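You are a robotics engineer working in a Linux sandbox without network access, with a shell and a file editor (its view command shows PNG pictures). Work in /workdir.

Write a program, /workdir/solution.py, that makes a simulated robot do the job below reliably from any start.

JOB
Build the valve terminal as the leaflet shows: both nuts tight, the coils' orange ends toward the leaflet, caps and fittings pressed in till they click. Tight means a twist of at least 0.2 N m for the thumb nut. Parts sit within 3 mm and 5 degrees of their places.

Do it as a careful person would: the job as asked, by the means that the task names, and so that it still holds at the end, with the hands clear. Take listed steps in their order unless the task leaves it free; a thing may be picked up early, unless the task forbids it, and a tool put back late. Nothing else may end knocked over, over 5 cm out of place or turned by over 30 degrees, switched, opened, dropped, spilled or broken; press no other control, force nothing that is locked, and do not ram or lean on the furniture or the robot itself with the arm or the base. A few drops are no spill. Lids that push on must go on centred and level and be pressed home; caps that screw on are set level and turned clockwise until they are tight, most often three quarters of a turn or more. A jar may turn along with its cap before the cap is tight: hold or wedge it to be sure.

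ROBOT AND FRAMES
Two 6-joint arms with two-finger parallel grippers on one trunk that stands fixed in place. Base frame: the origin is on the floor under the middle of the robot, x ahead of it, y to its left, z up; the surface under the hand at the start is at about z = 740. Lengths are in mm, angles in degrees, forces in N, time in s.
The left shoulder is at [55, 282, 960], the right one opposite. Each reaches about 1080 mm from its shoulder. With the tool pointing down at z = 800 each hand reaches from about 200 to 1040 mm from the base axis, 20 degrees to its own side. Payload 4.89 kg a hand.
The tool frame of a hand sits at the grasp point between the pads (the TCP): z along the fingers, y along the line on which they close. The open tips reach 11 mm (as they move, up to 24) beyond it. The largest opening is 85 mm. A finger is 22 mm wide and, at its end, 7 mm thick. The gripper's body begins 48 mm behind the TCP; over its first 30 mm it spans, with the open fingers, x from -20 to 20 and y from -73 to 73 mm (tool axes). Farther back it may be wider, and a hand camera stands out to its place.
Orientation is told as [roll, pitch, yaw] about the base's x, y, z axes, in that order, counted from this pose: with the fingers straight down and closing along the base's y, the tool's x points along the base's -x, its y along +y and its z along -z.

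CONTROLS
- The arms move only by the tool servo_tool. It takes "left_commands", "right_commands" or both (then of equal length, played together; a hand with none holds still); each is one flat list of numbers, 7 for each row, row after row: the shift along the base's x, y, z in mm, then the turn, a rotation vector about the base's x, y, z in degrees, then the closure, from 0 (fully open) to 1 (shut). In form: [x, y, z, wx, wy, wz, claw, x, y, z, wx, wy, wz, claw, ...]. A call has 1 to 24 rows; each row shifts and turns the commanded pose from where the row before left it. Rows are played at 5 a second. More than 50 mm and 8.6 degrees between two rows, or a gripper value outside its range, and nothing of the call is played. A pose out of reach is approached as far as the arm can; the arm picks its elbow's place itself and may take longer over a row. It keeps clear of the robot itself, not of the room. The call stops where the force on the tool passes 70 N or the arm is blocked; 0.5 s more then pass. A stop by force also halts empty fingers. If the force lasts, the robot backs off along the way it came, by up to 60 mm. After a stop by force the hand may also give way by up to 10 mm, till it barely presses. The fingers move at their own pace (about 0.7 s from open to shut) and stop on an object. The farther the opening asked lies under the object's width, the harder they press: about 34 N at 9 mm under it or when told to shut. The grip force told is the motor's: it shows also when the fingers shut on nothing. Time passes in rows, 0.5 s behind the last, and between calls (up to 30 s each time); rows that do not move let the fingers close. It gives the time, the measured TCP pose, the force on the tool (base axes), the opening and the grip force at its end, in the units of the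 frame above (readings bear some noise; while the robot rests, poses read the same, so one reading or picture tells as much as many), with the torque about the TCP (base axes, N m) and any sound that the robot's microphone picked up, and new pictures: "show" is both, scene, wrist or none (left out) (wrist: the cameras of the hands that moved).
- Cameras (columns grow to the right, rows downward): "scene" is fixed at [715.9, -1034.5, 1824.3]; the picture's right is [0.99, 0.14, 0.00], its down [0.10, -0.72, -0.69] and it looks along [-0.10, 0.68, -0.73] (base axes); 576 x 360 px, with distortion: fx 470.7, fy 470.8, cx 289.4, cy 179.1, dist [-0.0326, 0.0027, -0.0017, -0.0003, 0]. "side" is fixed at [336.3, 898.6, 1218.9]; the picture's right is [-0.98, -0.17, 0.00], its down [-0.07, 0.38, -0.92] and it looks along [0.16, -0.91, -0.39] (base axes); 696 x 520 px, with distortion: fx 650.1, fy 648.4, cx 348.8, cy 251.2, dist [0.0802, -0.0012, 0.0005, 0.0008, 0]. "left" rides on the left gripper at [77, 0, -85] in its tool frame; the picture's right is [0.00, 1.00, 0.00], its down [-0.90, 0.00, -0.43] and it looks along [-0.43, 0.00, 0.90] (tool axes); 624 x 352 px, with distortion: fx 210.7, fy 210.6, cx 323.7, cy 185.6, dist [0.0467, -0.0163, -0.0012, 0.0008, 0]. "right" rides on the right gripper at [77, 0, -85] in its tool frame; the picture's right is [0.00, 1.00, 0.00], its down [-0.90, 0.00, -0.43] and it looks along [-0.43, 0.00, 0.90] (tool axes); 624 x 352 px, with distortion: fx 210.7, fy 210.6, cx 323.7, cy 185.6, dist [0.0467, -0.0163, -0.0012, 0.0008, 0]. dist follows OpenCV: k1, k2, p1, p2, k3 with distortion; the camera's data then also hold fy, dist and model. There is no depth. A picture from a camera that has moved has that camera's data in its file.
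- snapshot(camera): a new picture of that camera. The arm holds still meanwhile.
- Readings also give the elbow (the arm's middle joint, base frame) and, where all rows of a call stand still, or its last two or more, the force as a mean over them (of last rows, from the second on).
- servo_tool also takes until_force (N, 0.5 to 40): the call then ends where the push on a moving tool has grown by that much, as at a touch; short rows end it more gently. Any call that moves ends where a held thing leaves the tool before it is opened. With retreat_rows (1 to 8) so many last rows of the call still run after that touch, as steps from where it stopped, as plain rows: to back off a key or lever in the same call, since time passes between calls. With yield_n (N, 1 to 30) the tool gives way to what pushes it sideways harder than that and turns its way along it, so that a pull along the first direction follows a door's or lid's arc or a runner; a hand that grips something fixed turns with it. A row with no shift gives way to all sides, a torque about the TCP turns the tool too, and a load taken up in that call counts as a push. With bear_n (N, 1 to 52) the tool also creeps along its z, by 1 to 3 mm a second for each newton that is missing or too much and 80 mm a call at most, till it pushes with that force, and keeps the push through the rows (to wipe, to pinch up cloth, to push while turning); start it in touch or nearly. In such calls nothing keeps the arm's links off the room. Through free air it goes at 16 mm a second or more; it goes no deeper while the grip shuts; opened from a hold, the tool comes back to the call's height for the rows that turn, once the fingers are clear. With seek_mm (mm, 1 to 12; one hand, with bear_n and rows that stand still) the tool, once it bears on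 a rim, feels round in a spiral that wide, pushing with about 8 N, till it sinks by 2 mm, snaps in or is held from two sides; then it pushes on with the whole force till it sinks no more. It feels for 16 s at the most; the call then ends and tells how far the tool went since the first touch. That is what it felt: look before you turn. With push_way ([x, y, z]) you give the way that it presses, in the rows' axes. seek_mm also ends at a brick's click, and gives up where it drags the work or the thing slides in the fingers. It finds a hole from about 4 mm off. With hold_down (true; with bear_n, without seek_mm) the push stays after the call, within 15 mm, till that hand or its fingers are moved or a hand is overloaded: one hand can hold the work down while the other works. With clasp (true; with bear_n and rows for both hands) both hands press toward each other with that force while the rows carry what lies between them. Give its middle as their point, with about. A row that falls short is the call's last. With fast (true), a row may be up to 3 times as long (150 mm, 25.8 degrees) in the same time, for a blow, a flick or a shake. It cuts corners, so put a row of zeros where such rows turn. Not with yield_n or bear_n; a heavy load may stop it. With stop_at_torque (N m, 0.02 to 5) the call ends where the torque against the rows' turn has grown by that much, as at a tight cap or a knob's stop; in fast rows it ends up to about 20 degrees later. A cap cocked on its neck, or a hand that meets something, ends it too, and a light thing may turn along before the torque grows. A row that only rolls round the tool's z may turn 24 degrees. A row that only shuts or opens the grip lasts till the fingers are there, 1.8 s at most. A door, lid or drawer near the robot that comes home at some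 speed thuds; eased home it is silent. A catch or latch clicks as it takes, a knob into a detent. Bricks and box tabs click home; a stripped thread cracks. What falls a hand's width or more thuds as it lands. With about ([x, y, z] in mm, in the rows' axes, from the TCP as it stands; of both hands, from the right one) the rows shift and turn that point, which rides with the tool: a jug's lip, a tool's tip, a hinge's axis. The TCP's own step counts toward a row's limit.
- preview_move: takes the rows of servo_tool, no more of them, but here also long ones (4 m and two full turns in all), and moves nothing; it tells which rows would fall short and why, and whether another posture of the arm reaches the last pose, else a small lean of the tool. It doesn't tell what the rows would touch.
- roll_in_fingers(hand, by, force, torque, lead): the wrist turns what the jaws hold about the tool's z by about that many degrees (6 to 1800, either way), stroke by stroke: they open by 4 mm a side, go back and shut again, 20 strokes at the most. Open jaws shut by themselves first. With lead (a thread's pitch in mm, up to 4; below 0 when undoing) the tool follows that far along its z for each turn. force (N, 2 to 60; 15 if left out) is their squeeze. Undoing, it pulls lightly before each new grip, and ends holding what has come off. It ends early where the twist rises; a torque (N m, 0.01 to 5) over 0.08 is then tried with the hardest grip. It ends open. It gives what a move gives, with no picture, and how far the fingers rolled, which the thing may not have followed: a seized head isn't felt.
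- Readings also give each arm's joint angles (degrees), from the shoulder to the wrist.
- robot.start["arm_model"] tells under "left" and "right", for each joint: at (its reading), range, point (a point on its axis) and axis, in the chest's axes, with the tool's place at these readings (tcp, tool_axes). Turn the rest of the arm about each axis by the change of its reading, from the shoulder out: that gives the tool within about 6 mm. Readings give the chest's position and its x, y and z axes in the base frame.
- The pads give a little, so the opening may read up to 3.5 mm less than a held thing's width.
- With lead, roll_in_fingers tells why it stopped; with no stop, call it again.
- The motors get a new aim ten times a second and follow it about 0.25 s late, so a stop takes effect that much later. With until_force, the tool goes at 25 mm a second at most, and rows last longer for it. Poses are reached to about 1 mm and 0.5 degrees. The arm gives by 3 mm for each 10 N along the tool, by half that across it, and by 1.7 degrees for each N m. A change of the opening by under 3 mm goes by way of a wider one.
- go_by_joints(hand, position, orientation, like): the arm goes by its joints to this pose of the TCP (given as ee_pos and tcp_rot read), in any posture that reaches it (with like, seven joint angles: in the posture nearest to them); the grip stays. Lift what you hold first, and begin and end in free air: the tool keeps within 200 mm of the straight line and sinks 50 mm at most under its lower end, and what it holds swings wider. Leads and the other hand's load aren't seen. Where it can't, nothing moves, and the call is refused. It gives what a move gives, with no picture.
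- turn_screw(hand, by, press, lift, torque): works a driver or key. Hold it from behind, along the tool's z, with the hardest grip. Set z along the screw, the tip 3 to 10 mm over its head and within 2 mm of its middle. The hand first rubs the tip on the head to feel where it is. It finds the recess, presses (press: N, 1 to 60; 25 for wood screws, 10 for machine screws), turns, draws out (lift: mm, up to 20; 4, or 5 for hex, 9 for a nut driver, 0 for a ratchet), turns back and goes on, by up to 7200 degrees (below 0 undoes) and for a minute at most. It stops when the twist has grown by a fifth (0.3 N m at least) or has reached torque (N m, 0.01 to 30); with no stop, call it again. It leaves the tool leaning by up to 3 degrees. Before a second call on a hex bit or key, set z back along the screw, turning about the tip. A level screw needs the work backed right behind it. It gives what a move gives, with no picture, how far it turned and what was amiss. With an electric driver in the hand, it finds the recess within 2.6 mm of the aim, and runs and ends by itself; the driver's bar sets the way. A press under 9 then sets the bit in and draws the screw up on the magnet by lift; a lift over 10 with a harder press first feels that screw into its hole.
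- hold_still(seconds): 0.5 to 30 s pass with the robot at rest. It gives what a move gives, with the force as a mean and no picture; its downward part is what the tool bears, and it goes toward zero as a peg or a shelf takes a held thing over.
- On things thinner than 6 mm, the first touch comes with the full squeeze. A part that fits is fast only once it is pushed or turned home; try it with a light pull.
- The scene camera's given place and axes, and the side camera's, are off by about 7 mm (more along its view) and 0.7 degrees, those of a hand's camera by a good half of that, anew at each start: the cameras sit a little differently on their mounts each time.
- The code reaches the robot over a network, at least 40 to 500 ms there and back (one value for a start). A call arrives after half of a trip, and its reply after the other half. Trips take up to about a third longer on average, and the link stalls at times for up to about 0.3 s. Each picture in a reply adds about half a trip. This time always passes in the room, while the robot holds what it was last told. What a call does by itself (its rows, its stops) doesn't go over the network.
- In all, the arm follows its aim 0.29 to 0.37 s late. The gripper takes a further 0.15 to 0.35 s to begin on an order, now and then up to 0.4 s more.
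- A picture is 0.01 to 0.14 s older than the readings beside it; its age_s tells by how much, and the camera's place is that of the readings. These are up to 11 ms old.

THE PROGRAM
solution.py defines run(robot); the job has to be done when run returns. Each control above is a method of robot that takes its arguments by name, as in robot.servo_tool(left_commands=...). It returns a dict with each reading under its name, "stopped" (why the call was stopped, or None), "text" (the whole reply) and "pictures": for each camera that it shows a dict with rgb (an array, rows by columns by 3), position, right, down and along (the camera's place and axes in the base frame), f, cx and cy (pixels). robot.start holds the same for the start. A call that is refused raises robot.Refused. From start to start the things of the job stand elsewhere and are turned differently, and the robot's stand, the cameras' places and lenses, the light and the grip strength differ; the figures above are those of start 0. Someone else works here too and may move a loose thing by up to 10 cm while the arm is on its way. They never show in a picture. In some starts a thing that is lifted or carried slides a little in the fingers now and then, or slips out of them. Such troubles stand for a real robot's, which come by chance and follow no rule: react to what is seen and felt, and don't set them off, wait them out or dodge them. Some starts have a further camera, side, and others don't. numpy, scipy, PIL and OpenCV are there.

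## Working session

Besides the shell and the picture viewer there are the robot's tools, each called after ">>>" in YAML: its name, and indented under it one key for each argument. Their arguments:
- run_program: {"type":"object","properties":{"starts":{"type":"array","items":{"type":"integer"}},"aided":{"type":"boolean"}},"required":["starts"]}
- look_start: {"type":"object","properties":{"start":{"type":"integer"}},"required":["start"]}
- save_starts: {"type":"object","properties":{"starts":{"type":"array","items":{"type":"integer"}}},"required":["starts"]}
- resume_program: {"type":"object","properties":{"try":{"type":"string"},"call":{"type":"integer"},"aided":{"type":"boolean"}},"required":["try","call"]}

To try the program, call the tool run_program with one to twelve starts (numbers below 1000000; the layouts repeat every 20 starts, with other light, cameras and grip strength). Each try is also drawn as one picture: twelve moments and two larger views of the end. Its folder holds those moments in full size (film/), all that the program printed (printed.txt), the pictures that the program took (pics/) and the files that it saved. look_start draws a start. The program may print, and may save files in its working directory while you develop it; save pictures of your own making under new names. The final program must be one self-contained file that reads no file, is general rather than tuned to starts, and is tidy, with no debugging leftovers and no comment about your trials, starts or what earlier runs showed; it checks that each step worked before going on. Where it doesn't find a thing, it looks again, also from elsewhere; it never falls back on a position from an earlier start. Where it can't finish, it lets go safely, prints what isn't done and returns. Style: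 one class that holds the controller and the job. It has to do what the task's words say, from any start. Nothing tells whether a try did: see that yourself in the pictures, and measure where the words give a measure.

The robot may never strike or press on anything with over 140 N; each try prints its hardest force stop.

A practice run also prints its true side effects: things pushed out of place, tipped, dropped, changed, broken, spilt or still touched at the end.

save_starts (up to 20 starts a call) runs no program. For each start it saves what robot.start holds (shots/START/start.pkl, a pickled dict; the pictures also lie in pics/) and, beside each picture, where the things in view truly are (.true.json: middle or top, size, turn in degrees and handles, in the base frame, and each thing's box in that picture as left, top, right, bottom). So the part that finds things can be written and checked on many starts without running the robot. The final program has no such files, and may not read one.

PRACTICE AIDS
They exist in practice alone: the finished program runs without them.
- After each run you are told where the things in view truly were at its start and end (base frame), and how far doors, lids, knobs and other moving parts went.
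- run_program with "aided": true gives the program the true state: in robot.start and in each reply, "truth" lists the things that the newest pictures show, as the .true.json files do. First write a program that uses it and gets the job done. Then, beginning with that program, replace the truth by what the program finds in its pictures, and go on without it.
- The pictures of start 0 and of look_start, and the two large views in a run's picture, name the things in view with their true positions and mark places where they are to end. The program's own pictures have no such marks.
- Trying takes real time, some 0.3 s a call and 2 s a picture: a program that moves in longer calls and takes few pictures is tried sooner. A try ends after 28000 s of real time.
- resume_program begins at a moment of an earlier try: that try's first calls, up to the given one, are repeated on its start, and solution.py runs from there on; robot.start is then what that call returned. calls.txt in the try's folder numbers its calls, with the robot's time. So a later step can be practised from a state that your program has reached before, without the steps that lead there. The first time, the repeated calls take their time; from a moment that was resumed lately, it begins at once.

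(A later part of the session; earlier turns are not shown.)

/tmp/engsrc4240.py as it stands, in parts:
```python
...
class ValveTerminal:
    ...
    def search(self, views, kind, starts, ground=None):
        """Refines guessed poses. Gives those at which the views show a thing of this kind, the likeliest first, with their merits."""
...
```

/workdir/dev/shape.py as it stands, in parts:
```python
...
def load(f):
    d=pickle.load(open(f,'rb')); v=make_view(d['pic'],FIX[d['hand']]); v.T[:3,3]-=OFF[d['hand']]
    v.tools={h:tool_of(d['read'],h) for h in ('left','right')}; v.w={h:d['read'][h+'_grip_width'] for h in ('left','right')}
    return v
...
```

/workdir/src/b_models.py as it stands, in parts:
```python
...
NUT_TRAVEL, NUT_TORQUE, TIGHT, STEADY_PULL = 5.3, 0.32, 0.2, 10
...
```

>>> run_program:
  starts: [7,11,19,10,14,15,16,23,24,25,28,38]
  aided: true

```text
start 7: the program ran to its end; ended at 1320 s after 398 calls; force stops 0; side effects: none; picture: runs/019_start7/film.png
truly, at the start (base frame, mm): blue solenoid valve middle [614.0, 525.0, 772.0], turned 146.0 degrees; solenoid coil middle [401.0, -95.0, 753.0], turned -61.0 degrees; white solenoid valve middle [575.0, 357.0, 776.0], turned 23.0 degrees; solenoid coil middle [613.0, -176.0, 753.0], turned 99.0 degrees; white solenoid valve middle [809.0, 471.0, 772.0], turned 159.0 degrees; solenoid coil middle [507.0, -169.0, 753.0], turned -162.0 degrees; blue solenoid valve middle [670.0, 353.0, 776.0], turned 68.0 degrees; solenoid coil middle [727.0, -370.0, 753.0], turned 94.0 degrees; clamp bar middle [685.0, 39.0, 745.0], turned -87.0 degrees; red coil cap middle [794.0, 297.0, 747.0], turned -119.0 degrees; red coil cap middle [747.0, -36.0, 751.0], turned 156.0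 degrees; red coil cap middle [525.0, 75.0, 747.0], turned 30.0 degrees; red coil cap middle [746.0, 12.0, 751.0], turned -173.0 degrees; thumb nut middle [477.0, 112.0, 747.0], turned 113.0 degrees; thumb nut middle [520.0, 25.0, 747.0], turned 95.0 degrees; exhaust silencer middle [889.0, -180.0, 765.0], turned -163.0 degrees
truly, at the end (base frame, mm): blue solenoid valve middle [592.0, 115.0, 796.0], turned -89.0 degrees; solenoid coil middle [631.0, 64.0, 805.0], turned -89.0 degrees; white solenoid valve middle [592.0, 65.0, 796.0], turned -90.0 degrees; solenoid coil middle [630.0, -36.0, 805.0], turned -90.0 degrees; white solenoid valve middle [592.0, 15.0, 796.0], turned -89.0 degrees; solenoid coil middle [630.0, 116.0, 805.0], turned -90.0 degrees; blue solenoid valve middle [592.0, -35.0, 796.0], turned -90.0 degrees; solenoid coil middle [630.0, 15.0, 805.0], turned -89.0 degrees; clamp bar middle [585.0, 39.0, 797.0], turned -90.0 degrees; red coil cap middle [623.0, 116.0, 825.0], turned -141.0 degrees; red coil cap middle [623.0, 16.0, 825.0], turned 126.0 degrees; red coil cap middle [624.0, 64.0, 825.0], turned 18.0 degrees; red coil cap middle [624.0, -35.0, 825.0], turned 147.0 degrees; thumb nut middle [585.0, 156.0, 810.0], turned 90.0 degrees; thumb nut middle [586.0, -76.0, 810.0], turned 48.0 degrees; exhaust silencer middle [574.0, 196.0, 775.0], turned -99.0 degrees
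The valve terminal is built.

start 11: the program ran to its end; ended at 2148 s after 541 calls; force stops 1, the hardest at 70 N; side effects: none; picture: runs/019_start11/film.png
truly, at the start (base frame, mm): blue solenoid valve middle [711.0, 448.0, 772.0], turned -92.0 degrees; solenoid coil middle [664.0, -296.0, 757.0], turned 100.0 degrees; white solenoid valve middle [661.0, 320.0, 776.0], turned 94.0 degrees; solenoid coil middle [486.0, -71.0, 753.0], turned -25.0 degrees; white solenoid valve middle [859.0, 375.0, 772.0], turned 85.0 degrees; solenoid coil middle [730.0, -180.0, 753.0], turned 101.0 degrees; blue solenoid valve middle [784.0, 249.0, 776.0], turned -90.0 degrees; solenoid coil middle [482.0, -293.0, 753.0], turned 81.0 degrees; clamp bar middle [739.0, -10.0, 745.0], turned -90.0 degrees; red coil cap middle [957.0, 280.0, 747.0], turned -82.0 degrees; red coil cap middle [471.0, 2.0, 747.0], turned -13.0 degrees; red coil cap middle [931.0, 325.0, 747.0], turned -69.0 degrees; red coil cap middle [708.0, 49.0, 747.0], turned 88.0 degrees; thumb nut middle [864.0, -32.0, 752.0], turned -177.0 degrees; thumb nut middle [831.0, 146.0, 751.0], turned 131.0 degrees; exhaust silencer middle [891.0, -311.0, 765.0], turned -4.0 degrees
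truly, at the end (base frame, mm): blue solenoid valve middle [642.0, 65.0, 796.0], turned -90.0 degrees; solenoid coil middle [680.0, -34.0, 805.0], turned -89.0 degrees; white solenoid valve middle [642.0, 15.0, 796.0], turned -90.0 degrees; solenoid coil middle [680.0, 66.0, 805.0], turned -89.0 degrees; white solenoid valve middle [642.0, -35.0, 796.0], turned -90.0 degrees; solenoid coil middle [680.0, -85.0, 805.0], turned -90.0 degrees; blue solenoid valve middle [642.0, -85.0, 796.0], turned -90.0 degrees; solenoid coil middle [680.0, 15.0, 805.0], turned -90.0 degrees; clamp bar middle [635.0, -9.0, 797.0], turned -90.0 degrees; red coil cap middle [674.0, -35.0, 825.0], turned -59.0 degrees; red coil cap middle [674.0, 65.0, 825.0], turned -16.0 degrees; red coil cap middle [674.0, 15.0, 825.0], turned -151.0 degrees; red coil cap middle [674.0, -85.0, 825.0], turned 136.0 degrees; thumb nut middle [636.0, -126.0, 810.0], turned 91.0 degrees; thumb nut middle [635.0, 106.0, 810.0], turned 93.0 degrees; exhaust silencer middle [672.0, 146.0, 775.0], turned 29.0 degrees
Trouble: the nut slipped out of the fingers.
Trouble: the nut slipped out of the fingers.
Trouble: the nut slipped out of the fingers.
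The valve terminal is built.

start 19: the program ran to its end; ended at 5741 s after 561 calls; force stops 0; side effects: none; picture: runs/019_start19/film.png
truly, at the start (base frame, mm): blue solenoid valve middle [662.0, 331.0, 772.0], turned 88.0 degrees; solenoid coil middle [453.0, -209.0, 753.0], turned 66.0 degrees; white solenoid valve middle [629.0, 159.0, 776.0], turned -91.0 degrees; solenoid coil middle [429.0, -456.0, 753.0], turned 30.0 degrees; white solenoid valve middle [656.0, 229.0, 776.0], turned -70.0 degrees; solenoid coil middle [677.0, -429.0, 757.0], turned -104.0 degrees; blue solenoid valve middle [806.0, 324.0, 772.0], turned 54.0 degrees; solenoid coil middle [493.0, -398.0, 753.0], turned -103.0 degrees; clamp bar middle [676.0, -119.0, 745.0], turned -88.0 degrees; red coil cap middle [493.0, 53.0, 747.0], turned 22.0 degrees; red coil cap middle [650.0, -303.0, 747.0], turned 123.0 degrees; red coil cap middle [457.0, -107.0, 747.0], turned -51.0 degrees; red coil cap middle [773.0, -44.0, 751.0], turned -156.0 degrees; thumb nut middle [797.0, -303.0, 749.0], turned 120.0 degrees; thumb nut middle [779.0, -183.0, 751.0], turned -152.0 degrees; exhaust silencer middle [866.0, -402.0, 765.0], turned -40.0 degrees
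truly, at the end (base frame, mm): blue solenoid valve middle [592.0, -185.0, 796.0], turned -90.0 degrees; solenoid coil middle [453.0, -209.0, 753.0], turned 66.0 degrees; white solenoid valve middle [592.0, -85.0, 796.0], turned -90.0 degrees; solenoid coil middle [429.0, -456.0, 753.0], turned 30.0 degrees; white solenoid valve middle [592.0, -135.0, 796.0], turned -90.0 degrees; solenoid coil middle [677.0, -429.0, 757.0], turned -104.0 degrees; blue solenoid valve middle [592.0, -35.0, 796.0], turned -90.0 degrees; solenoid coil middle [493.0, -398.0, 753.0], turned -103.0 degrees; clamp bar middle [585.0, -109.0, 797.0], turned -90.0 degrees; red coil cap middle [493.0, 53.0, 747.0], turned 22.0 degrees; red coil cap middle [650.0, -303.0, 747.0], turned 123.0 degrees; red coil cap middle [457.0, -107.0, 747.0], turned -51.0 degrees; red coil cap middle [773.0, -44.0, 751.0], turned -156.0 degrees; thumb nut middle [585.0, -226.0, 810.0], turned 145.0 degrees; thumb nut middle [585.0, 6.0, 810.0], turned -173.0 degrees; exhaust silencer middle [866.0, -402.0, 765.0], turned -40.0 degrees
Trouble: the nut does not get tight.
Trouble: the nut does not get tight.
Trouble: the nut does not get tight.
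Trouble: the nut does not get tight.
Trouble: the nut does not get tight.
Trouble: the nut does not get tight.
Trouble: the nut does not get tight.
DEV STOP

start 10: the program ran to its end; ended at 1729 s after 519 calls; force stops 0; side effects: none; picture: runs/019_start10/film.png
truly, at the start (base frame, mm): blue solenoid valve middle [604.0, 217.0, 776.0], turned 90.0 degrees; solenoid coil middle [597.0, -402.0, 757.0], turned 120.0 degrees; white solenoid valve middle [404.0, 77.0, 772.0], turned 63.0 degrees; solenoid coil middle [677.0, -459.0, 757.0], turned -119.0 degrees; white solenoid valve middle [563.0, 371.0, 772.0], turned 97.0 degrees; solenoid coil middle [661.0, -395.0, 757.0], turned 34.0 degrees; blue solenoid valve middle [730.0, 154.0, 776.0], turned 137.0 degrees; solenoid coil middle [445.0, -187.0, 753.0], turned 0.0 degrees; clamp bar middle [666.0, -101.0, 745.0], turned -94.0 degrees; red coil cap middle [892.0, 161.0, 747.0], turned -154.0 degrees; red coil cap middle [439.0, -16.0, 747.0], turned 29.0 degrees; red coil cap middle [678.0, 61.0, 747.0], turned 47.0 degrees; red coil cap middle [781.0, -207.0, 751.0], turned -106.0 degrees; thumb nut middle [595.0, -328.0, 747.0], turned -146.0 degrees; thumb nut middle [370.0, -143.0, 747.0], turned -169.0 degrees; exhaust silencer middle [365.0, -396.0, 765.0], turned -114.0 degrees
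truly, at the end (base frame, mm): blue solenoid valve middle [592.0, -185.0, 796.0], turned -91.0 degrees; solenoid coil middle [631.0, -185.0, 805.0], turned -90.0 degrees; white solenoid valve middle [592.0, -85.0, 796.0], turned -90.0 degrees; solenoid coil middle [631.0, -85.0, 805.0], turned -90.0 degrees; white solenoid valve middle [592.0, -135.0, 796.0], turned -90.0 degrees; solenoid coil middle [630.0, -136.0, 805.0], turned -90.0 degrees; blue solenoid valve middle [592.0, -35.0, 796.0], turned -90.0 degrees; solenoid coil middle [631.0, -35.0, 805.0], turned -89.0 degrees; clamp bar middle [586.0, -111.0, 797.0], turned -90.0 degrees; red coil cap middle [624.0, -185.0, 825.0], turned -160.0 degrees; red coil cap middle [624.0, -35.0, 825.0], turned 31.0 degrees; red coil cap middle [624.0, -136.0, 825.0], turned 125.0 degrees; red coil cap middle [624.0, -85.0, 825.0], turned -93.0 degrees; thumb nut middle [586.0, -226.0, 810.0], turned 98.0 degrees; thumb nut middle [586.0, 6.0, 810.0], turned 166.0 degrees; exhaust silencer middle [574.0, 46.0, 775.0], turned 14.0 degrees
Trouble: the bar could not be taken.
The valve terminal is built.

start 14: the program ran to its end; ended at 1591 s after 522 calls; force stops 0; side effects: none; picture: runs/019_start14/film.png
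truly, at the start (base frame, mm): blue solenoid valve middle [433.0, 34.0, 772.0], turned -68.0 degrees; solenoid coil middle [496.0, -85.0, 753.0], turned 11.0 degrees; white solenoid valve middle [638.0, 324.0, 776.0], turned 176.0 degrees; solenoid coil middle [622.0, -368.0, 757.0], turned 17.0 degrees; white solenoid valve middle [775.0, 418.0, 772.0], turned 147.0 degrees; solenoid coil middle [441.0, -334.0, 753.0], turned -87.0 degrees; blue solenoid valve middle [569.0, 439.0, 772.0], turned 133.0 degrees; solenoid coil middle [414.0, -195.0, 753.0], turned 0.0 degrees; clamp bar middle [673.0, -10.0, 745.0], turned -89.0 degrees; red coil cap middle [554.0, 187.0, 747.0], turned -145.0 degrees; red coil cap middle [778.0, 1.0, 751.0], turned 121.0 degrees; red coil cap middle [664.0, 151.0, 747.0], turned -46.0 degrees; red coil cap middle [791.0, -186.0, 751.0], turned 176.0 degrees; thumb nut middle [787.0, -38.0, 751.0], turned 174.0 degrees; thumb nut middle [914.0, -304.0, 747.0], turned -24.0 degrees; exhaust silencer middle [534.0, -155.0, 765.0], turned -4.0 degrees
truly, at the end (base frame, mm): blue solenoid valve middle [592.0, 65.0, 796.0], turned -90.0 degrees; solenoid coil middle [630.0, -35.0, 805.0], turned -90.0 degrees; white solenoid valve middle [592.0, 15.0, 796.0], turned -90.0 degrees; solenoid coil middle [631.0, -84.0, 805.0], turned -89.0 degrees; white solenoid valve middle [592.0, -35.0, 796.0], turned -90.0 degrees; solenoid coil middle [630.0, 64.0, 805.0], turned -91.0 degrees; blue solenoid valve middle [592.0, -85.0, 796.0], turned -90.0 degrees; solenoid coil middle [630.0, 15.0, 805.0], turned -90.0 degrees; clamp bar middle [586.0, -11.0, 797.0], turned -90.0 degrees; red coil cap middle [624.0, -35.0, 825.0], turned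 -96.0 degrees; red coil cap middle [624.0, 15.0, 825.0], turned 177.0 degrees; red coil cap middle [624.0, 64.0, 825.0], turned -56.0 degrees; red coil cap middle [624.0, -84.0, 825.0], turned -172.0 degrees; thumb nut middle [586.0, -126.0, 810.0], turned 105.0 degrees; thumb nut middle [585.0, 106.0, 810.0], turned -18.0 degrees; exhaust silencer middle [574.0, 146.0, 775.0], turned 65.0 degrees
The valve terminal is built.

start 15: the program ran to its end; ended at 1567 s after 458 calls; force stops 0; side effects: none; picture: runs/019_start15/film.png
truly, at the start (base frame, mm): blue solenoid valve middle [608.0, 127.0, 776.0], turned 178.0 degrees; solenoid coil middle [570.0, -408.0, 757.0], turned 97.0 degrees; white solenoid valve middle [449.0, -49.0, 772.0], turned -81.0 degrees; solenoid coil middle [506.0, -367.0, 753.0], turned -37.0 degrees; white solenoid valve middle [707.0, 107.0, 776.0], turned 20.0 degrees; solenoid coil middle [440.0, -520.0, 753.0], turned 10.0 degrees; blue solenoid valve middle [532.0, 282.0, 772.0], turned -97.0 degrees; solenoid coil middle [607.0, -569.0, 753.0], turned -113.0 degrees; clamp bar middle [632.0, -189.0, 745.0], turned -92.0 degrees; red coil cap middle [640.0, -4.0, 747.0], turned -8.0 degrees; red coil cap middle [712.0, -266.0, 751.0], turned 111.0 degrees; red coil cap middle [730.0, -303.0, 751.0], turned 14.0 degrees; red coil cap middle [475.0, -98.0, 747.0], turned 117.0 degrees; thumb nut middle [667.0, -356.0, 747.0], turned -102.0 degrees; thumb nut middle [361.0, -152.0, 747.0], turned -9.0 degrees; exhaust silencer middle [819.0, -510.0, 765.0], turned 60.0 degrees
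truly, at the end (base frame, mm): blue solenoid valve middle [542.0, -235.0, 796.0], turned -90.0 degrees; solenoid coil middle [580.0, -234.0, 805.0], turned -90.0 degrees; white solenoid valve middle [542.0, -135.0, 796.0], turned -90.0 degrees; solenoid coil middle [581.0, -135.0, 805.0], turned -91.0 degrees; white solenoid valve middle [542.0, -185.0, 796.0], turned -90.0 degrees; solenoid coil middle [580.0, -186.0, 805.0], turned -90.0 degrees; blue solenoid valve middle [542.0, -85.0, 796.0], turned -90.0 degrees; solenoid coil middle [581.0, -85.0, 805.0], turned -90.0 degrees; clamp bar middle [535.0, -160.0, 797.0], turned -90.0 degrees; red coil cap middle [574.0, -85.0, 825.0], turned -13.0 degrees; red coil cap middle [574.0, -135.0, 825.0], turned 140.0 degrees; red coil cap middle [574.0, -185.0, 825.0], turned -27.0 degrees; red coil cap middle [574.0, -234.0, 825.0], turned 167.0 degrees; thumb nut middle [536.0, -276.0, 810.0], turned -145.0 degrees; thumb nut middle [535.0, -44.0, 810.0], turned -44.0 degrees; exhaust silencer middle [524.0, -4.0, 775.0], turned 174.0 degrees
Trouble: the blue valve slipped out of the fingers.
The valve terminal is built.

start 16: the program ran to its end; ended at 1428 s after 466 calls; force stops 0; side effects: none; picture: runs/019_start16/film.png
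truly, at the start (base frame, mm): blue solenoid valve middle [640.0, 398.0, 772.0], turned -65.0 degrees; solenoid coil middle [637.0, -394.0, 757.0], turned 127.0 degrees; white solenoid valve middle [869.0, 246.0, 772.0], turned 71.0 degrees; solenoid coil middle [411.0, -253.0, 753.0], turned 117.0 degrees; white solenoid valve middle [681.0, 275.0, 776.0], turned 61.0 degrees; solenoid coil middle [507.0, -168.0, 753.0], turned 127.0 degrees; blue solenoid valve middle [749.0, 215.0, 776.0], turned -89.0 degrees; solenoid coil middle [954.0, -332.0, 753.0], turned 45.0 degrees; clamp bar middle [687.0, -68.0, 745.0], turned -94.0 degrees; red coil cap middle [748.0, 417.0, 747.0], turned 6.0 degrees; red coil cap middle [743.0, -64.0, 751.0], turned -7.0 degrees; red coil cap middle [691.0, 123.0, 747.0], turned 171.0 degrees; red coil cap middle [508.0, 50.0, 747.0], turned 39.0 degrees; thumb nut middle [677.0, -238.0, 747.0], turned -21.0 degrees; thumb nut middle [751.0, -17.0, 751.0], turned -43.0 degrees; exhaust silencer middle [641.0, -475.0, 765.0], turned 17.0 degrees
truly, at the end (base frame, mm): blue solenoid valve middle [592.0, 15.0, 796.0], turned -89.0 degrees; solenoid coil middle [630.0, -84.0, 805.0], turned -90.0 degrees; white solenoid valve middle [592.0, -85.0, 796.0], turned -90.0 degrees; solenoid coil middle [631.0, -35.0, 805.0], turned -89.0 degrees; white solenoid valve middle [593.0, -35.0, 796.0], turned -90.0 degrees; solenoid coil middle [630.0, 16.0, 805.0], turned -90.0 degrees; blue solenoid valve middle [592.0, -135.0, 796.0], turned -90.0 degrees; solenoid coil middle [631.0, -135.0, 805.0], turned -89.0 degrees; clamp bar middle [585.0, -60.0, 797.0], turned -90.0 degrees; red coil cap middle [625.0, -35.0, 825.0], turned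 -40.0 degrees; red coil cap middle [624.0, -134.0, 825.0], turned -60.0 degrees; red coil cap middle [624.0, -85.0, 825.0], turned 159.0 degrees; red coil cap middle [624.0, 15.0, 825.0], turned -6.0 degrees; thumb nut middle [585.0, 56.0, 810.0], turned -30.0 degrees; thumb nut middle [585.0, -176.0, 810.0], turned -59.0 degrees; exhaust silencer middle [574.0, 96.0, 775.0], turned 137.0 degrees
The valve terminal is built.

start 23: the program ran to its end; ended at 1845 s after 459 calls; force stops 0; side effects: none; picture: runs/019_start23/film.png
truly, at the start (base frame, mm): blue solenoid valve middle [683.0, 366.0, 772.0], turned -65.0 degrees; solenoid coil middle [631.0, -339.0, 757.0], turned 77.0 degrees; white solenoid valve middle [435.0, -24.0, 772.0], turned 105.0 degrees; solenoid coil middle [452.0, -439.0, 753.0], turned -96.0 degrees; white solenoid valve middle [813.0, 214.0, 772.0], turned 176.0 degrees; solenoid coil middle [843.0, -457.0, 753.0], turned 74.0 degrees; blue solenoid valve middle [530.0, 208.0, 776.0], turned 175.0 degrees; solenoid coil middle [445.0, -320.0, 753.0], turned -74.0 degrees; clamp bar middle [613.0, -98.0, 745.0], turned -92.0 degrees; red coil cap middle [694.0, -95.0, 751.0], turned -127.0 degrees; red coil cap middle [750.0, -8.0, 751.0], turned 91.0 degrees; red coil cap middle [705.0, -261.0, 747.0], turned 124.0 degrees; red coil cap middle [811.0, -326.0, 747.0], turned -34.0 degrees; thumb nut middle [486.0, -165.0, 747.0], turned -164.0 degrees; thumb nut middle [352.0, -90.0, 747.0], turned 94.0 degrees; exhaust silencer middle [745.0, -310.0, 769.0], turned -90.0 degrees
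truly, at the end (base frame, mm): blue solenoid valve middle [542.0, 15.0, 796.0], turned -91.0 degrees; solenoid coil middle [580.0, -86.0, 805.0], turned -90.0 degrees; white solenoid valve middle [541.0, -85.0, 796.0], turned -91.0 degrees; solenoid coil middle [581.0, 14.0, 805.0], turned -91.0 degrees; white solenoid valve middle [542.0, -35.0, 796.0], turned -91.0 degrees; solenoid coil middle [580.0, -134.0, 805.0], turned -90.0 degrees; blue solenoid valve middle [542.0, -135.0, 796.0], turned -90.0 degrees; solenoid coil middle [580.0, -35.0, 805.0], turned -91.0 degrees; clamp bar middle [536.0, -60.0, 797.0], turned -90.0 degrees; red coil cap middle [574.0, -135.0, 825.0], turned -119.0 degrees; red coil cap middle [573.0, -86.0, 825.0], turned 172.0 degrees; red coil cap middle [574.0, -35.0, 825.0], turned 70.0 degrees; red coil cap middle [574.0, 14.0, 825.0], turned -35.0 degrees; thumb nut middle [535.0, -176.0, 810.0], turned -148.0 degrees; thumb nut middle [535.0, 56.0, 810.0], turned 49.0 degrees; exhaust silencer middle [572.0, 96.0, 775.0], turned -60.0 degrees
Trouble: the coil does not go onto its seat.
Trouble: the coil slipped out of the fingers.
The valve terminal is built.

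start 24: the program ran to its end; ended at 2817 s after 527 calls; force stops 0; side effects: none; picture: runs/019_start24/film.png
truly, at the start (base frame, mm): blue solenoid valve middle [444.0, -83.0, 772.0], turned -16.0 degrees; solenoid coil middle [411.0, -343.0, 753.0], turned 33.0 degrees; white solenoid valve middle [602.0, 306.0, 772.0], turned 180.0 degrees; solenoid coil middle [851.0, -470.0, 753.0], turned -94.0 degrees; white solenoid valve middle [838.0, 257.0, 772.0], turned 72.0 degrees; solenoid coil middle [353.0, -488.0, 753.0], turned 177.0 degrees; blue solenoid valve middle [421.0, 60.0, 772.0], turned -163.0 degrees; solenoid coil middle [397.0, -251.0, 753.0], turned 115.0 degrees; clamp bar middle [613.0, -244.0, 745.0], turned -91.0 degrees; red coil cap middle [816.0, 76.0, 747.0], turned -111.0 degrees; red coil cap middle [732.0, -168.0, 751.0], turned -51.0 degrees; red coil cap middle [716.0, -64.0, 751.0], turned 24.0 degrees; red coil cap middle [677.0, -212.0, 747.0], turned 162.0 degrees; thumb nut middle [718.0, -258.0, 751.0], turned 84.0 degrees; thumb nut middle [740.0, -121.0, 751.0], turned -27.0 degrees; exhaust silencer middle [793.0, -421.0, 765.0], turned -61.0 degrees
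truly, at the end (base frame, mm): blue solenoid valve middle [542.0, -85.0, 796.0], turned -90.0 degrees; solenoid coil middle [580.0, -135.0, 805.0], turned -90.0 degrees; white solenoid valve middle [542.0, -135.0, 796.0], turned -90.0 degrees; solenoid coil middle [580.0, -85.0, 805.0], turned -91.0 degrees; white solenoid valve middle [542.0, -184.0, 796.0], turned -89.0 degrees; solenoid coil middle [581.0, -235.0, 805.0], turned -90.0 degrees; blue solenoid valve middle [542.0, -235.0, 796.0], turned -90.0 degrees; solenoid coil middle [580.0, -184.0, 805.0], turned -90.0 degrees; clamp bar middle [536.0, -159.0, 797.0], turned -90.0 degrees; red coil cap middle [574.0, -184.0, 825.0], turned -133.0 degrees; red coil cap middle [574.0, -85.0, 825.0], turned -12.0 degrees; red coil cap middle [574.0, -135.0, 825.0], turned 33.0 degrees; red coil cap middle [574.0, -234.0, 825.0], turned 154.0 degrees; thumb nut middle [536.0, -44.0, 810.0], turned 88.0 degrees; thumb nut middle [536.0, -276.0, 810.0], turned -80.0 degrees; exhaust silencer middle [524.0, -4.0, 775.0], turned 49.0 degrees
Trouble: the nut does not get tight.
Trouble: the nut does not get tight.
The valve terminal is built.

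start 25: the program ran to its end; ended at 4193 s after 1045 calls; force stops 0; side effects: none; picture: runs/019_start25/film.png
truly, at the start (base frame, mm): blue solenoid valve middle [861.0, 383.0, 772.0], turned 155.0 degrees; solenoid coil middle [666.0, -460.0, 753.0], turned -58.0 degrees; white solenoid valve middle [682.0, 212.0, 776.0], turned -90.0 degrees; solenoid coil middle [748.0, -306.0, 757.0], turned 123.0 degrees; white solenoid valve middle [674.0, 394.0, 772.0], turned 25.0 degrees; solenoid coil middle [546.0, -428.0, 753.0], turned 158.0 degrees; blue solenoid valve middle [503.0, 49.0, 772.0], turned 25.0 degrees; solenoid coil middle [935.0, -302.0, 753.0], turned 131.0 degrees; clamp bar middle [739.0, -60.0, 745.0], turned -90.0 degrees; red coil cap middle [707.0, 13.0, 747.0], turned -164.0 degrees; red coil cap middle [814.0, 10.0, 751.0], turned 165.0 degrees; red coil cap middle [531.0, -92.0, 747.0], turned -130.0 degrees; red coil cap middle [808.0, -194.0, 751.0], turned -99.0 degrees; thumb nut middle [819.0, 89.0, 751.0], turned 71.0 degrees; thumb nut middle [716.0, -229.0, 747.0], turned 162.0 degrees; exhaust silencer middle [585.0, -201.0, 765.0], turned 51.0 degrees
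truly, at the end (base frame, mm): blue solenoid valve middle [642.0, -135.0, 796.0], turned -90.0 degrees; solenoid coil middle [681.0, 15.0, 805.0], turned -90.0 degrees; white solenoid valve middle [641.0, -35.0, 796.0], turned -90.0 degrees; solenoid coil middle [680.0, -85.0, 805.0], turned -90.0 degrees; white solenoid valve middle [642.0, -85.0, 796.0], turned -90.0 degrees; solenoid coil middle [680.0, -35.0, 805.0], turned -90.0 degrees; blue solenoid valve middle [642.0, 15.0, 796.0], turned -90.0 degrees; solenoid coil middle [680.0, -135.0, 805.0], turned -90.0 degrees; clamp bar middle [636.0, -60.0, 797.0], turned -90.0 degrees; red coil cap middle [674.0, -135.0, 825.0], turned -121.0 degrees; red coil cap middle [674.0, -85.0, 825.0], turned 169.0 degrees; red coil cap middle [653.0, 20.0, 801.0], turned -82.0 degrees; red coil cap middle [674.0, -35.0, 825.0], turned -89.0 degrees; thumb nut middle [635.0, -176.0, 810.0], turned 23.0 degrees; thumb nut middle [635.0, 56.0, 810.0], turned 169.0 degrees; exhaust silencer middle [672.0, 96.0, 775.0], turned 77.0 degrees
Trouble: the cap is not on its seat.
Trouble: the cap is not under the fingers.
Trouble: the cap is not where it was.
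Trouble: no cap is to be seen.
Trouble: no cap is to be seen.
Trouble: no cap is to be seen.
Trouble: the cap is not where it was.
Trouble: the cap is not where it was.
Trouble: the cap is not where it was.
Giving up: the cap is not where it was.
Not done: cap.

start 28: the program ran to its end; ended at 2079 s after 565 calls; force stops 0; side effects: none; picture: runs/019_start28/film.png
truly, at the start (base frame, mm): blue solenoid valve middle [593.0, 201.0, 776.0], turned -89.0 degrees; solenoid coil middle [651.0, -437.0, 757.0], turned 97.0 degrees; white solenoid valve middle [668.0, 138.0, 776.0], turned -76.0 degrees; solenoid coil middle [377.0, -249.0, 753.0], turned -173.0 degrees; white solenoid valve middle [504.0, 220.0, 772.0], turned 1.0 degrees; solenoid coil middle [854.0, -358.0, 753.0], turned -128.0 degrees; blue solenoid valve middle [689.0, 339.0, 772.0], turned 86.0 degrees; solenoid coil middle [597.0, -516.0, 753.0], turned 135.0 degrees; clamp bar middle [688.0, -94.0, 745.0], turned -90.0 degrees; red coil cap middle [792.0, 14.0, 751.0], turned -45.0 degrees; red coil cap middle [793.0, -97.0, 751.0], turned 75.0 degrees; red coil cap middle [499.0, -8.0, 747.0], turned 154.0 degrees; red coil cap middle [407.0, -169.0, 747.0], turned -22.0 degrees; thumb nut middle [520.0, -200.0, 747.0], turned -131.0 degrees; thumb nut middle [474.0, -133.0, 747.0], turned 47.0 degrees; exhaust silencer middle [654.0, -274.0, 765.0], turned 109.0 degrees
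truly, at the end (base frame, mm): blue solenoid valve middle [592.0, -184.0, 796.0], turned -90.0 degrees; solenoid coil middle [630.0, -135.0, 805.0], turned -90.0 degrees; white solenoid valve middle [592.0, -85.0, 796.0], turned -90.0 degrees; solenoid coil middle [630.0, -35.0, 805.0], turned -89.0 degrees; white solenoid valve middle [592.0, -135.0, 796.0], turned -90.0 degrees; solenoid coil middle [630.0, -85.0, 805.0], turned -90.0 degrees; blue solenoid valve middle [592.0, -35.0, 796.0], turned -90.0 degrees; solenoid coil middle [630.0, -185.0, 805.0], turned -90.0 degrees; clamp bar middle [586.0, -109.0, 797.0], turned -90.0 degrees; red coil cap middle [624.0, -135.0, 825.0], turned -31.0 degrees; red coil cap middle [624.0, -184.0, 825.0], turned 84.0 degrees; red coil cap middle [624.0, -85.0, 825.0], turned 148.0 degrees; red coil cap middle [624.0, -35.0, 825.0], turned 25.0 degrees; thumb nut middle [586.0, -226.0, 810.0], turned -175.0 degrees; thumb nut middle [585.0, 6.0, 810.0], turned 22.0 degrees; exhaust silencer middle [574.0, 46.0, 775.0], turned -157.0 degrees
Trouble: the blue valve slipped out of the fingers.
Trouble: the coil slipped out of the fingers.
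Trouble: the coil slipped out of the fingers.
The valve terminal is built.

start 38: the program ran to its end; ended at 1559 s after 522 calls; force stops 0; side effects: none; picture: runs/019_start38/film.png
truly, at the start (base frame, mm): blue solenoid valve middle [391.0, 338.0, 772.0], turned -150.0 degrees; solenoid coil middle [412.0, 61.0, 753.0], turned -19.0 degrees; white solenoid valve middle [582.0, 312.0, 776.0], turned -90.0 degrees; solenoid coil middle [638.0, -114.0, 753.0], turned 98.0 degrees; white solenoid valve middle [794.0, 475.0, 772.0], turned -93.0 degrees; solenoid coil middle [374.0, -244.0, 753.0], turned -175.0 degrees; blue solenoid valve middle [604.0, 373.0, 776.0], turned -112.0 degrees; solenoid coil middle [373.0, -170.0, 753.0], turned 36.0 degrees; clamp bar middle [631.0, 61.0, 745.0], turned -96.0 degrees; red coil cap middle [438.0, 141.0, 747.0], turned -152.0 degrees; red coil cap middle [490.0, 47.0, 747.0], turned -20.0 degrees; red coil cap middle [393.0, 141.0, 747.0], turned -95.0 degrees; red coil cap middle [718.0, 139.0, 751.0], turned -111.0 degrees; thumb nut middle [713.0, 238.0, 749.0], turned 71.0 degrees; thumb nut middle [615.0, -372.0, 747.0], turned 175.0 degrees; exhaust silencer middle [434.0, -134.0, 765.0], turned -148.0 degrees
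truly, at the end (base frame, mm): blue solenoid valve middle [542.0, 115.0, 796.0], turned -90.0 degrees; solenoid coil middle [580.0, 114.0, 805.0], turned -90.0 degrees; white solenoid valve middle [542.0, 65.0, 796.0], turned -90.0 degrees; solenoid coil middle [581.0, -35.0, 805.0], turned -90.0 degrees; white solenoid valve middle [542.0, 15.0, 796.0], turned -90.0 degrees; solenoid coil middle [580.0, 65.0, 805.0], turned -90.0 degrees; blue solenoid valve middle [542.0, -35.0, 796.0], turned -90.0 degrees; solenoid coil middle [580.0, 15.0, 805.0], turned -90.0 degrees; clamp bar middle [535.0, 39.0, 797.0], turned -90.0 degrees; red coil cap middle [574.0, 65.0, 825.0], turned -160.0 degrees; red coil cap middle [574.0, -35.0, 825.0], turned -114.0 degrees; red coil cap middle [574.0, 115.0, 825.0], turned -81.0 degrees; red coil cap middle [574.0, 15.0, 825.0], turned -123.0 degrees; thumb nut middle [535.0, -76.0, 810.0], turned 72.0 degrees; thumb nut middle [536.0, 156.0, 810.0], turned -85.0 degrees; exhaust silencer middle [572.0, 196.0, 775.0], turned -67.0 degrees
Trouble: the nut does not go onto its seat.
The valve terminal is built.
```

```bash
cd /workdir; for s in 19 24; do echo == $s; grep -E "roll_|PRINT" runs/019_start$s/log.txt | head -24 | sed -E "s/\{'hand.*32\}//" | cut -c1-330; done
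```

```text
== 19
    #145 507s r roll_ 0  [585.5, 5.8, 831.4] [0.0, -0.6, -120.3] F [-0.6, -0.8, -0.6] w 39.1 ['fingers rolled: 1050.0', 'strokes: 7']
    #147 572s r roll_ 0  [585.8, 6.1, 830.6] [-0.3, 0.7, -120.8] F [-0.7, -0.3, -0.1] w 39.6 ['fingers rolled: 900.0', 'strokes: 6']
    #149 643s r roll_ 0  [585.7, 5.7, 830.9] [-0.3, -0.1, -119.8] F [0.3, 0.4, -0.2] w 40.2 ['fingers rolled: 900.0', 'strokes: 6']
    #153 713s r roll_ 0  [584.6, 7.2, 833.2] [0.0, 0.0, -118.6] F [-0.4, -0.6, -0.4] w 40.7 ['fingers rolled: 900.0', 'strokes: 6']
    #155 785s r roll_ 0  [585.7, 6.3, 832.4] [-0.3, -0.3, -128.2] F [-0.2, 0.2, 0.4] w 40.3 ['fingers rolled: 910.0', 'strokes: 6']
    #158 858s r roll_ 0  [585.1, 5.7, 832.8] [-0.2, 0.1, -126.8] F [0.0, 0.5, 0.9] w 41.2 ['fingers rolled: 900.0', 'strokes: 6']
    #159 928s r roll_ 0  [585.0, 5.8, 832.0] [0.3, -0.2, -126.2] F [0.0, 0.1, 0.6] w 40.7 ['fingers rolled: 900.0', 'strokes: 6']
[160 1413] PRINT Trouble: the nut does not get tight.
    #203 1190s r roll_ 0  [585.7, 6.2, 832.6] [-0.1, 0.3, -118.2] F [0.3, -0.3, -0.7] w 39.8 ['fingers rolled: 870.0', 'strokes: 6']
    #205 1262s r roll_ 0  [586.1, 6.7, 832.4] [-0.5, 0.1, -127.2] F [-0.2, 0.5, -0.3] w 39.8 ['fingers rolled: 910.0', 'strokes: 6']
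    #208 1333s r roll_ 0  [585.5, 5.7, 832.5] [-0.3, 0.1, -125.6] F [1.0, 0.3, -0.2] w 40.6 ['fingers rolled: 900.0', 'strokes: 6']
    #209 1402s r roll_ 0  [584.8, 6.7, 831.1] [0.0, 0.6, -123.8] F [-0.3, 0.2, 0.2] w 40.2 ['fingers rolled: 900.0', 'strokes: 6']
    #211 1474s r roll_ 0  [585.7, 6.4, 833.1] [0.2, 0.1, -122.6] F [1.0, 0.8, 0.4] w 40.2 ['fingers rolled: 900.0', 'strokes: 6']
    #214 1545s r roll_ 0  [585.4, 6.3, 833.0] [-0.1, -0.2, 115.6] F [0.0, 1.7, -0.2] w 40.2 ['fingers rolled: 542.0', 'strokes: 7']
    #215 1611s r roll_ 0  [585.4, 5.7, 832.4] [0.0, -0.2, -123.9] F [0.7, 0.1, -0.2] w 40.2 ['fingers rolled: 960.0', 'strokes: 7']
[216 2075] PRINT Trouble: the nut does not get tight.
    #254 1856s r roll_ 0  [585.8, 6.3, 833.5] [-0.3, 0.3, -120.7] F [-0.2, -0.4, -0.1] w 40.8 ['fingers rolled: 691.0', 'strokes: 7']
    #256 1932s r roll_ 0  [585.4, 6.1, 833.4] [-0.2, -0.1, 116.9] F [-0.5, -0.1, 0.1] w 40.6 ['fingers rolled: 543.0', 'strokes: 8']
    #257 2013s r roll_ 0  [585.3, 6.5, 832.9] [-0.2, -0.5, 113.8] F [-0.8, -0.3, -0.1] w 40.6 ['fingers rolled: 783.0', 'strokes: 9']
    #262 2082s r roll_ 0  [585.7, 6.0, 832.7] [0.0, -0.3, -125.5] F [-0.7, -0.1, -0.1] w 40.6 ['fingers rolled: 960.0', 'strokes: 6']
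    #263 2164s r roll_ 0  [585.8, 5.7, 832.3] [0.0, 0.5, 112.0] F [-0.9, -0.7, -0.3] w 40.6 ['fingers rolled: 722.0', 'strokes: 8']
    #265 2229s r roll_ 0  [586.0, 6.5, 832.4] [-0.3, -0.1, -126.9] F [-0.3, 0.4, -0.6] w 39.5 ['fingers rolled: 960.0', 'strokes: 6']
    #269 2302s r roll_ 0  [585.3, 6.3, 833.6] [0.0, 0.2, 111.2] F [0.4, 0.9, -0.4] w 40.4 ['fingers rolled: 542.0', 'strokes: 7']
[270 2703] PRINT Trouble: the nut does not get tight.
== 24
    #156 491s r roll_ 0  [535.9, -43.4, 833.2] [0.5, -0.8, -129.7] F [0.2, -0.7, 0.0] w 41.3 ['fingers rolled: 1060.0', 'strokes: 7']
    #158 558s r roll_ 0  [535.3, -43.9, 832.4] [0.2, -0.3, -129.6] F [0.5, -0.1, -0.3] w 41.3 ['fingers rolled: 900.0', 'strokes: 6']
    #161 632s r roll_ 0  [535.4, -43.7, 833.3] [0.2, 0.4, -128.1] F [0.2, 0.4, 0.3] w 40.4 ['fingers rolled: 900.0', 'strokes: 6']
    #164 705s r roll_ 0  [535.6, -43.9, 833.5] [0.0, 0.6, -10.0] F [0.2, -0.5, 0.1] w 40.4 ['fingers rolled: 662.0', 'strokes: 6']
    #166 781s r roll_ 0  [535.6, -43.9, 832.6] [-0.3, 0.4, -12.5] F [-0.6, -0.5, 0.2] w 39.5 ['fingers rolled: 783.0', 'strokes: 7']
    #170 846s r roll_ 0  [535.9, -43.0, 834.1] [0.0, 0.2, -123.0] F [0.2, -0.1, -1.0] w 40.0 ['fingers rolled: 710.0', 'strokes: 7']
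    #171 907s r roll_ 0  [534.9, -44.4, 833.5] [0.4, 0.1, -123.2] F [0.3, 0.4, 0.3] w 41.2 ['fingers rolled: 720.0', 'strokes: 6']
[172 1283] PRINT Trouble: the nut does not get tight.
    #212 1160s r roll_ 0  [535.2, -44.2, 834.3] [0.0, 0.3, -132.3] F [-0.6, 0.2, -0.4] w 40.8 ['fingers rolled: 701.0', 'strokes: 8']
    #215 1242s r roll_ 0  [535.6, -43.9, 833.1] [-0.2, -0.5, -18.7] F [-0.6, -0.2, -0.3] w 40.4 ['fingers rolled: 665.0', 'strokes: 8']
    #217 1310s r roll_ 0  [535.3, -43.7, 834.3] [-0.2, 0.3, -27.3] F [0.8, -1.0, 0.7] w 39.9 ['fingers rolled: 547.0', 'strokes: 8']
    #218 1367s r roll_ 0  [535.6, -44.0, 834.4] [0.3, 0.5, 95.8] F [-0.1, 0.3, 0.5] w 40.9 ['fingers rolled: 375.0', 'strokes: 7', 'stopped: the twist at the wrist rose to the torque asked for']
    #244 1488s r roll_ 0  [535.5, -275.5, 832.1] [0.4, -0.2, -149.3] F [-0.8, 0.2, -0.1] w 39.8 ['fingers rolled: 1050.0', 'strokes: 7']
    #246 1555s r roll_ 0  [535.1, -276.0, 831.1] [0.5, -0.1, -148.9] F [-0.2, -0.3, -0.8] w 39.8 ['fingers rolled: 900.0', 'strokes: 6']
    #249 1630s r roll_ 0  [536.3, -275.8, 833.3] [-0.6, 0.2, -147.2] F [-0.1, -0.1, -0.4] w 39.8 ['fingers rolled: 900.0', 'strokes: 6']
    #251 1705s r roll_ 0  [536.0, -275.0, 832.9] [-0.2, -0.1, -145.5] F [0.3, 0.0, 0.2] w 40.3 ['fingers rolled: 900.0', 'strokes: 6']
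    #255 1778s r roll_ 0  [535.5, -275.4, 833.8] [-0.1, 0.6, 93.4] F [-0.7, -0.3, 1.0] w 39.8 ['fingers rolled: 541.0', 'strokes: 7']
    #257 1842s r roll_ 0  [535.1, -276.0, 832.7] [0.2, 0.5, -147.5] F [0.3, -0.5, 0.1] w 39.8 ['fingers rolled: 781.0', 'strokes: 7']
    #260 1923s r roll_ 0  [535.8, -275.4, 833.0] [0.0, -0.3, 56.8] F [-0.2, 0.3, 0.9] w 40.4 ['fingers rolled: 575.0', 'strokes: 8']
[261 2094] PRINT Trouble: the nut does not get tight.
    #295 2133s r roll_ 0  [535.9, -275.5, 832.8] [-0.1, -0.1, 54.5] F [0.0, -1.0, -0.5] w 40.3 ['fingers rolled: 546.0', 'strokes: 8']
    #296 2206s r roll_ 0  [535.9, -276.3, 832.6] [0.4, -0.5, -37.3] F [0.0, 0.1, 0.6] w 40.3 ['fingers rolled: 872.0', 'strokes: 7']
    #298 2264s r roll_ 0  [535.8, -276.1, 833.3] [0.3, -0.5, 76.0] F [-0.2, 0.0, -0.2] w 39.9 ['fingers rolled: 385.0', 'strokes: 7', 'stopped: the twist at the wrist rose to the torque asked for']
[527 2836] PRINT The valve terminal is built.
```

```bash
cd /workdir; cat > dev/rolls.py <<'E'
import sys,glob,pickle,re
for d in sorted(glob.glob(f'runs/{sys.argv[1]}_*')):
    out=[];last=None;kw0=None
    f=open(d+'/replies.pkl','rb'); pickle.load(f); ff=[]
    while True:
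        try: name,kw,r=pickle.load(f)
        except EOFError: break
        if name=='roll_in_fingers':
            h=kw['hand']; kw0=kw
            p=r[h+'_ee_pos']
            if last is None or abs(p[1]-last[1])>50: out.append('\n     |'+h[0])
            last=p
            t=r['text']; m=re.search(r'stopped: (.*)',t)
            out.append('%d/%s'%(float(re.search(r'rolled: (-?[\d.]+)',t)[1]),re.search(r'strokes: (\d+)',t)[1])+('' if not m else ' TIGHT' if 'rose to' in m[1] else ' <'+m[1][:70]+'>'))
        elif name=='servo_tool':
            for h in ('left','right'):
                if h+'_commands' in kw and kw[h+'_commands'][6]>.99 and 15<r[h+'_grip_width']<30: ff.append(r[h+'_finger_force'])
    import numpy as np
    print(d[5:],{k:v for k,v in (kw0 or {}).items() if k!='hand'},'grip %.1f'%np.median(ff),' '.join(out)[:600])
E
python3 dev/rolls.py 019; python3 dev/rolls.py 013
```

```text
019_start10 {'by': 1080, 'lead': 1, 'force': 28, 'torque': 0.32} grip 39.8 
     |r 1050/7 900/6 224/4 TIGHT 
     |r 1040/7 910/6 225/4 TIGHT
019_start11 {'by': 1080, 'lead': 1, 'force': 28, 'torque': 0.32} grip 23.8 
     |l 1050/7 900/6 720/6 299/4 TIGHT 
     |l 1060/7 900/6 540/7 268/4 TIGHT
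019_start14 {'by': 1080, 'lead': 1, 'force': 28, 'torque': 0.32} grip 40.8 
     |r 1050/7 900/6 228/4 TIGHT 
     |r 1050/7 900/6 228/4 TIGHT
019_start15 {'by': 1080, 'lead': 1, 'force': 28, 'torque': 0.32} grip 41.8 
     |r 1040/7 900/6 253/4 TIGHT 
     |r 1050/7 900/6 233/4 TIGHT
019_start16 {'by': 1080, 'lead': 1, 'force': 28, 'torque': 0.32} grip 34.8 
     |r 1050/7 900/6 225/4 TIGHT 
     |r 1050/7 910/6 224/4 TIGHT
019_start19 {'by': 1080, 'lead': 1, 'force': 28, 'torque': 0.32} grip 22.9 
     |r 1050/7 900/6 900/6 900/6 910/6 900/6 900/6 870/6 910/6 900/6 900/6 900/6 542/7 960/7 691/7 543/8 783/9 960/6 722/8 960/6 542/7 750/8 551/7 626/7 752/8 503/5 TIGHT 
     |r 1040/7 900/6 731/8 781/8 904/8 710/8 673/6 860/6 561/7 940/6 741/8 1080/7 940/6 910/6 1040/7 910/6 900/6 900/6 900/6 900/6 900/6 860/6 910/6 900/6 900/6 900/6 900/6 900/6 860/6 910/6 900/6 320/4 TIGHT
019_start23 {'by': 1080, 'lead': 1, 'force': 28, 'torque': 0.32} grip 29.8 
     |r 1050/7 900/6 720/6 880/6 720/5 568/8 TIGHT 
     |r 1050/7 900/6 675/7 33/2 TIGHT
019_start24 {'by': 1080, 'lead': 1, 'force': 28, 'torque': 0.32} grip 20.7 
     |r 1060/7 900/6 900/6 662/6 783/7 710/7 720/6 701/8 665/8 547/8 375/7 TIGHT 
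     |r 1050/7 900/6 900/6 900/6 541/7 781/7 575/8 546/8 872/7 385/7 TIGHT
019_start25 {'by': 1080, 'lead': 1, 'force': 28, 'torque': 0.32} grip 41.8 
     |r 1050/7 900/6 224/4 TIGHT 
     |r 1060/7 900/6 224/4 TIGHT
019_start28 {'by': 1080, 'lead': 1, 'force': 28, 'torque': 0.32} grip 39.8 
     |r 1040/7 900/6 227/4 TIGHT 
     |r 1040/7 900/6 252/4 TIGHT
019_start38 {'by': 1080, 'lead': 1, 'force': 28, 'torque': 0.32} grip 44.8 
     |r 1060/7 900/6 202/4 TIGHT 
     |r 1060/7 900/6 228/4 TIGHT
019_start7 {'by': 1080, 'lead': 1, 'force': 28, 'torque': 0.32} grip 42.8 
     |l 1050/7 900/6 227/4 TIGHT 
     |l 1050/7 900/6 227/4 TIGHT
013_start1 {'by': 1080, 'lead': 1, 'torque': 0.35} grip 38.8 
     |l 1050/7 900/6 227/4 TIGHT 
     |r 1050/7 900/6 227/4 TIGHT
013_start11 {'by': 1080, 'lead': 1, 'torque': 0.35} grip 23.8 
     |l 1050/7 900/6 603/6 TIGHT 
     |r 154/4 <it turns too hard, or the strokes slip, at about 0.19 N m> 164/4 <it turns too hard, or the strokes slip, at about 0.18 N m> 175/4 <it turns too hard, or the strokes slip, at about 0.13 N m> 165/4 <it turns too hard, or the strokes slip, at about 0.16 N m> 155/4 <it turns too hard, or the strokes slip, at about 0.16 N m> 165/4 <it turns too hard, or the strokes slip, at about 0.18 N m>
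013_start12 {'by': 1080, 'lead': 1, 'torque': 0.35} grip 42.8 
     |r 1050/7 900/6 224/4 TIGHT 
     |r 1050/7 900/6 234/4 TIGHT
013_start13 {'by': 1080, 'lead': 1, 'torque': 0.35} grip 26.8 
     |r 1050/7 900/6 257/5 TIGHT 
     |r 1060/7 900/6 536/9 508/8 TIGHT
013_start17 {'by': 1080, 'lead': 1, 'torque': 0.35} grip 43.8 
     |r 1050/7 900/6 227/4 TIGHT 
     |r 1040/7 900/6 253/4 TIGHT
013_start18 {'by': 1080, 'lead': 1, 'torque': 0.35} grip 37.9 
     |r 1060/7 900/6 230/4 TIGHT 
     |l 1060/7 900/6 225/4 TIGHT
013_start19 {'by': 1080, 'lead': 1, 'torque': 0.35} grip 22.8 
     |r 1050/7 900/6 720/7 267/4 <it turns too hard, or the strokes slip, at about 0.29 N m> 970/6 267/4 <it turns too hard, or the strokes slip, at about 0.29 N m> 690/7 447/7 <it turns too hard, or the strokes slip, at about 0.29 N m> 970/6 650/8 970/6 658/8
013_start2 {'by': 1080, 'lead': 1, 'torque': 0.35} grip 32.8 
     |r 1060/7 900/6 230/4 TIGHT 
     |r 1050/7 900/6 230/4 TIGHT
013_start6 {'by': 1080, 'lead': 1, 'torque': 0.35} grip 40.8 
     |r 1070/7 900/6 210/4 TIGHT 
     |r 1050/7 900/6 229/4 TIGHT
013_start7 {'by': 1080, 'lead': 1, 'torque': 0.35} grip 42.8 
     |l 1050/7 900/6 227/4 TIGHT 
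     |l 1050/7 900/6 227/4 TIGHT
013_start8 {'by': 1080, 'lead': 1, 'torque': 0.35} grip 41.8 
     |r 1040/7 900/6 250/4 TIGHT 
     |r 1040/7 910/6 224/4 TIGHT
013_start9 {'by': 1080, 'lead': 1, 'torque': 0.35} grip 39.8 
     |r 1040/7 900/6 252/4 TIGHT 
     |r 1050/7 900/6 227/4 TIGHT
```

```bash
cd /workdir; cat > dev/x3.py <<'E'
import numpy as np
def run(robot):
    S = {'r': robot.start}
    def go(rows, claw=1, quiet=False, **k):
        r = S['r'] = robot.servo_tool(right_commands=[float(x) for row in rows for x in (*row, claw)], **k)
        if not quiet: print(r['right_ee_pos'], r['right_tcp_rot'][2], 'F', r['right_force'], 'T', r['right_torque'][2], 'w', r['right_grip_width'], r['right_finger_force'], (r['stopped'] or '')[:110])
        return r
    Z = [[0] * 6]
    def back(to=100):
        go(Z, .55, True); a = to - S['r']['right_tcp_rot'][2]; n = int(abs(a) / 20) + 1
        go([[0, 0, 0, 0, 0, a / n]] * n + Z, .55, True)
        for _ in range(2): go([[*(np.array([535.5, -44, 832.5]) - S['r']['right_ee_pos']) * .8, 0, 0, 0]] + Z, .55, True)
        go(Z)
    back()
    for i in range(5): go([[0, 0, 0, 0, 0, -8]] * 5, stop_at_torque=.25)
    back()
    for i in range(3): go([[0, 0, 0, 0, 0, -4]] * 10, stop_at_torque=.25)
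    back()
    for i in range(12): go([[0, 0, 0, 0, 0, -4]] * 2)
    back()
    for t in (.22, .26, .3, .34):
        go([[0, 0, 0, 0, 0, -3]] * 12, stop_at_torque=t); go(Z, .55, True); go(Z, 1, True)
E
cp dev/x3.py solution.py; grep -n -E "plan cap|PRINT" runs/019_start25/log.txt | head -8 | cut -c1-170
```

```text
297:[227 1312] plan cap ('right', 3.1, array([531., -92., 769.]), array([ 0.,  0., 21.]), array([ -0.,  -0., -45.]), 34)
319:[243 1347] plan cap ('right', 4.4, array([ 809., -195.,  773.]), array([0., 0., 4.]), array([-0., -0., 15.]), 32)
341:[259 1376] plan cap ('right', 4.6, array([815.,   9., 773.]), array([ 0.,  0., 10.]), array([-0., -0., 15.]), 34)
361:[273 1403] plan cap ('right', 10.9, array([719.,  10., 769.]), array([  3.,  15., -11.]), array([-8., 13., 30.]), 26)
520:[384 1606] PRINT Trouble: the cap is not on its seat.
609:[471 2173] plan cap None
615:[474 2195] PRINT Trouble: the cap is not under the fingers.
703:[560 2630] plan cap ('right', 7.2, array([ 793., -537.,  808.]), array([-29., -10., -71.]), array([ 13.,   7., -60.]), 34)
```

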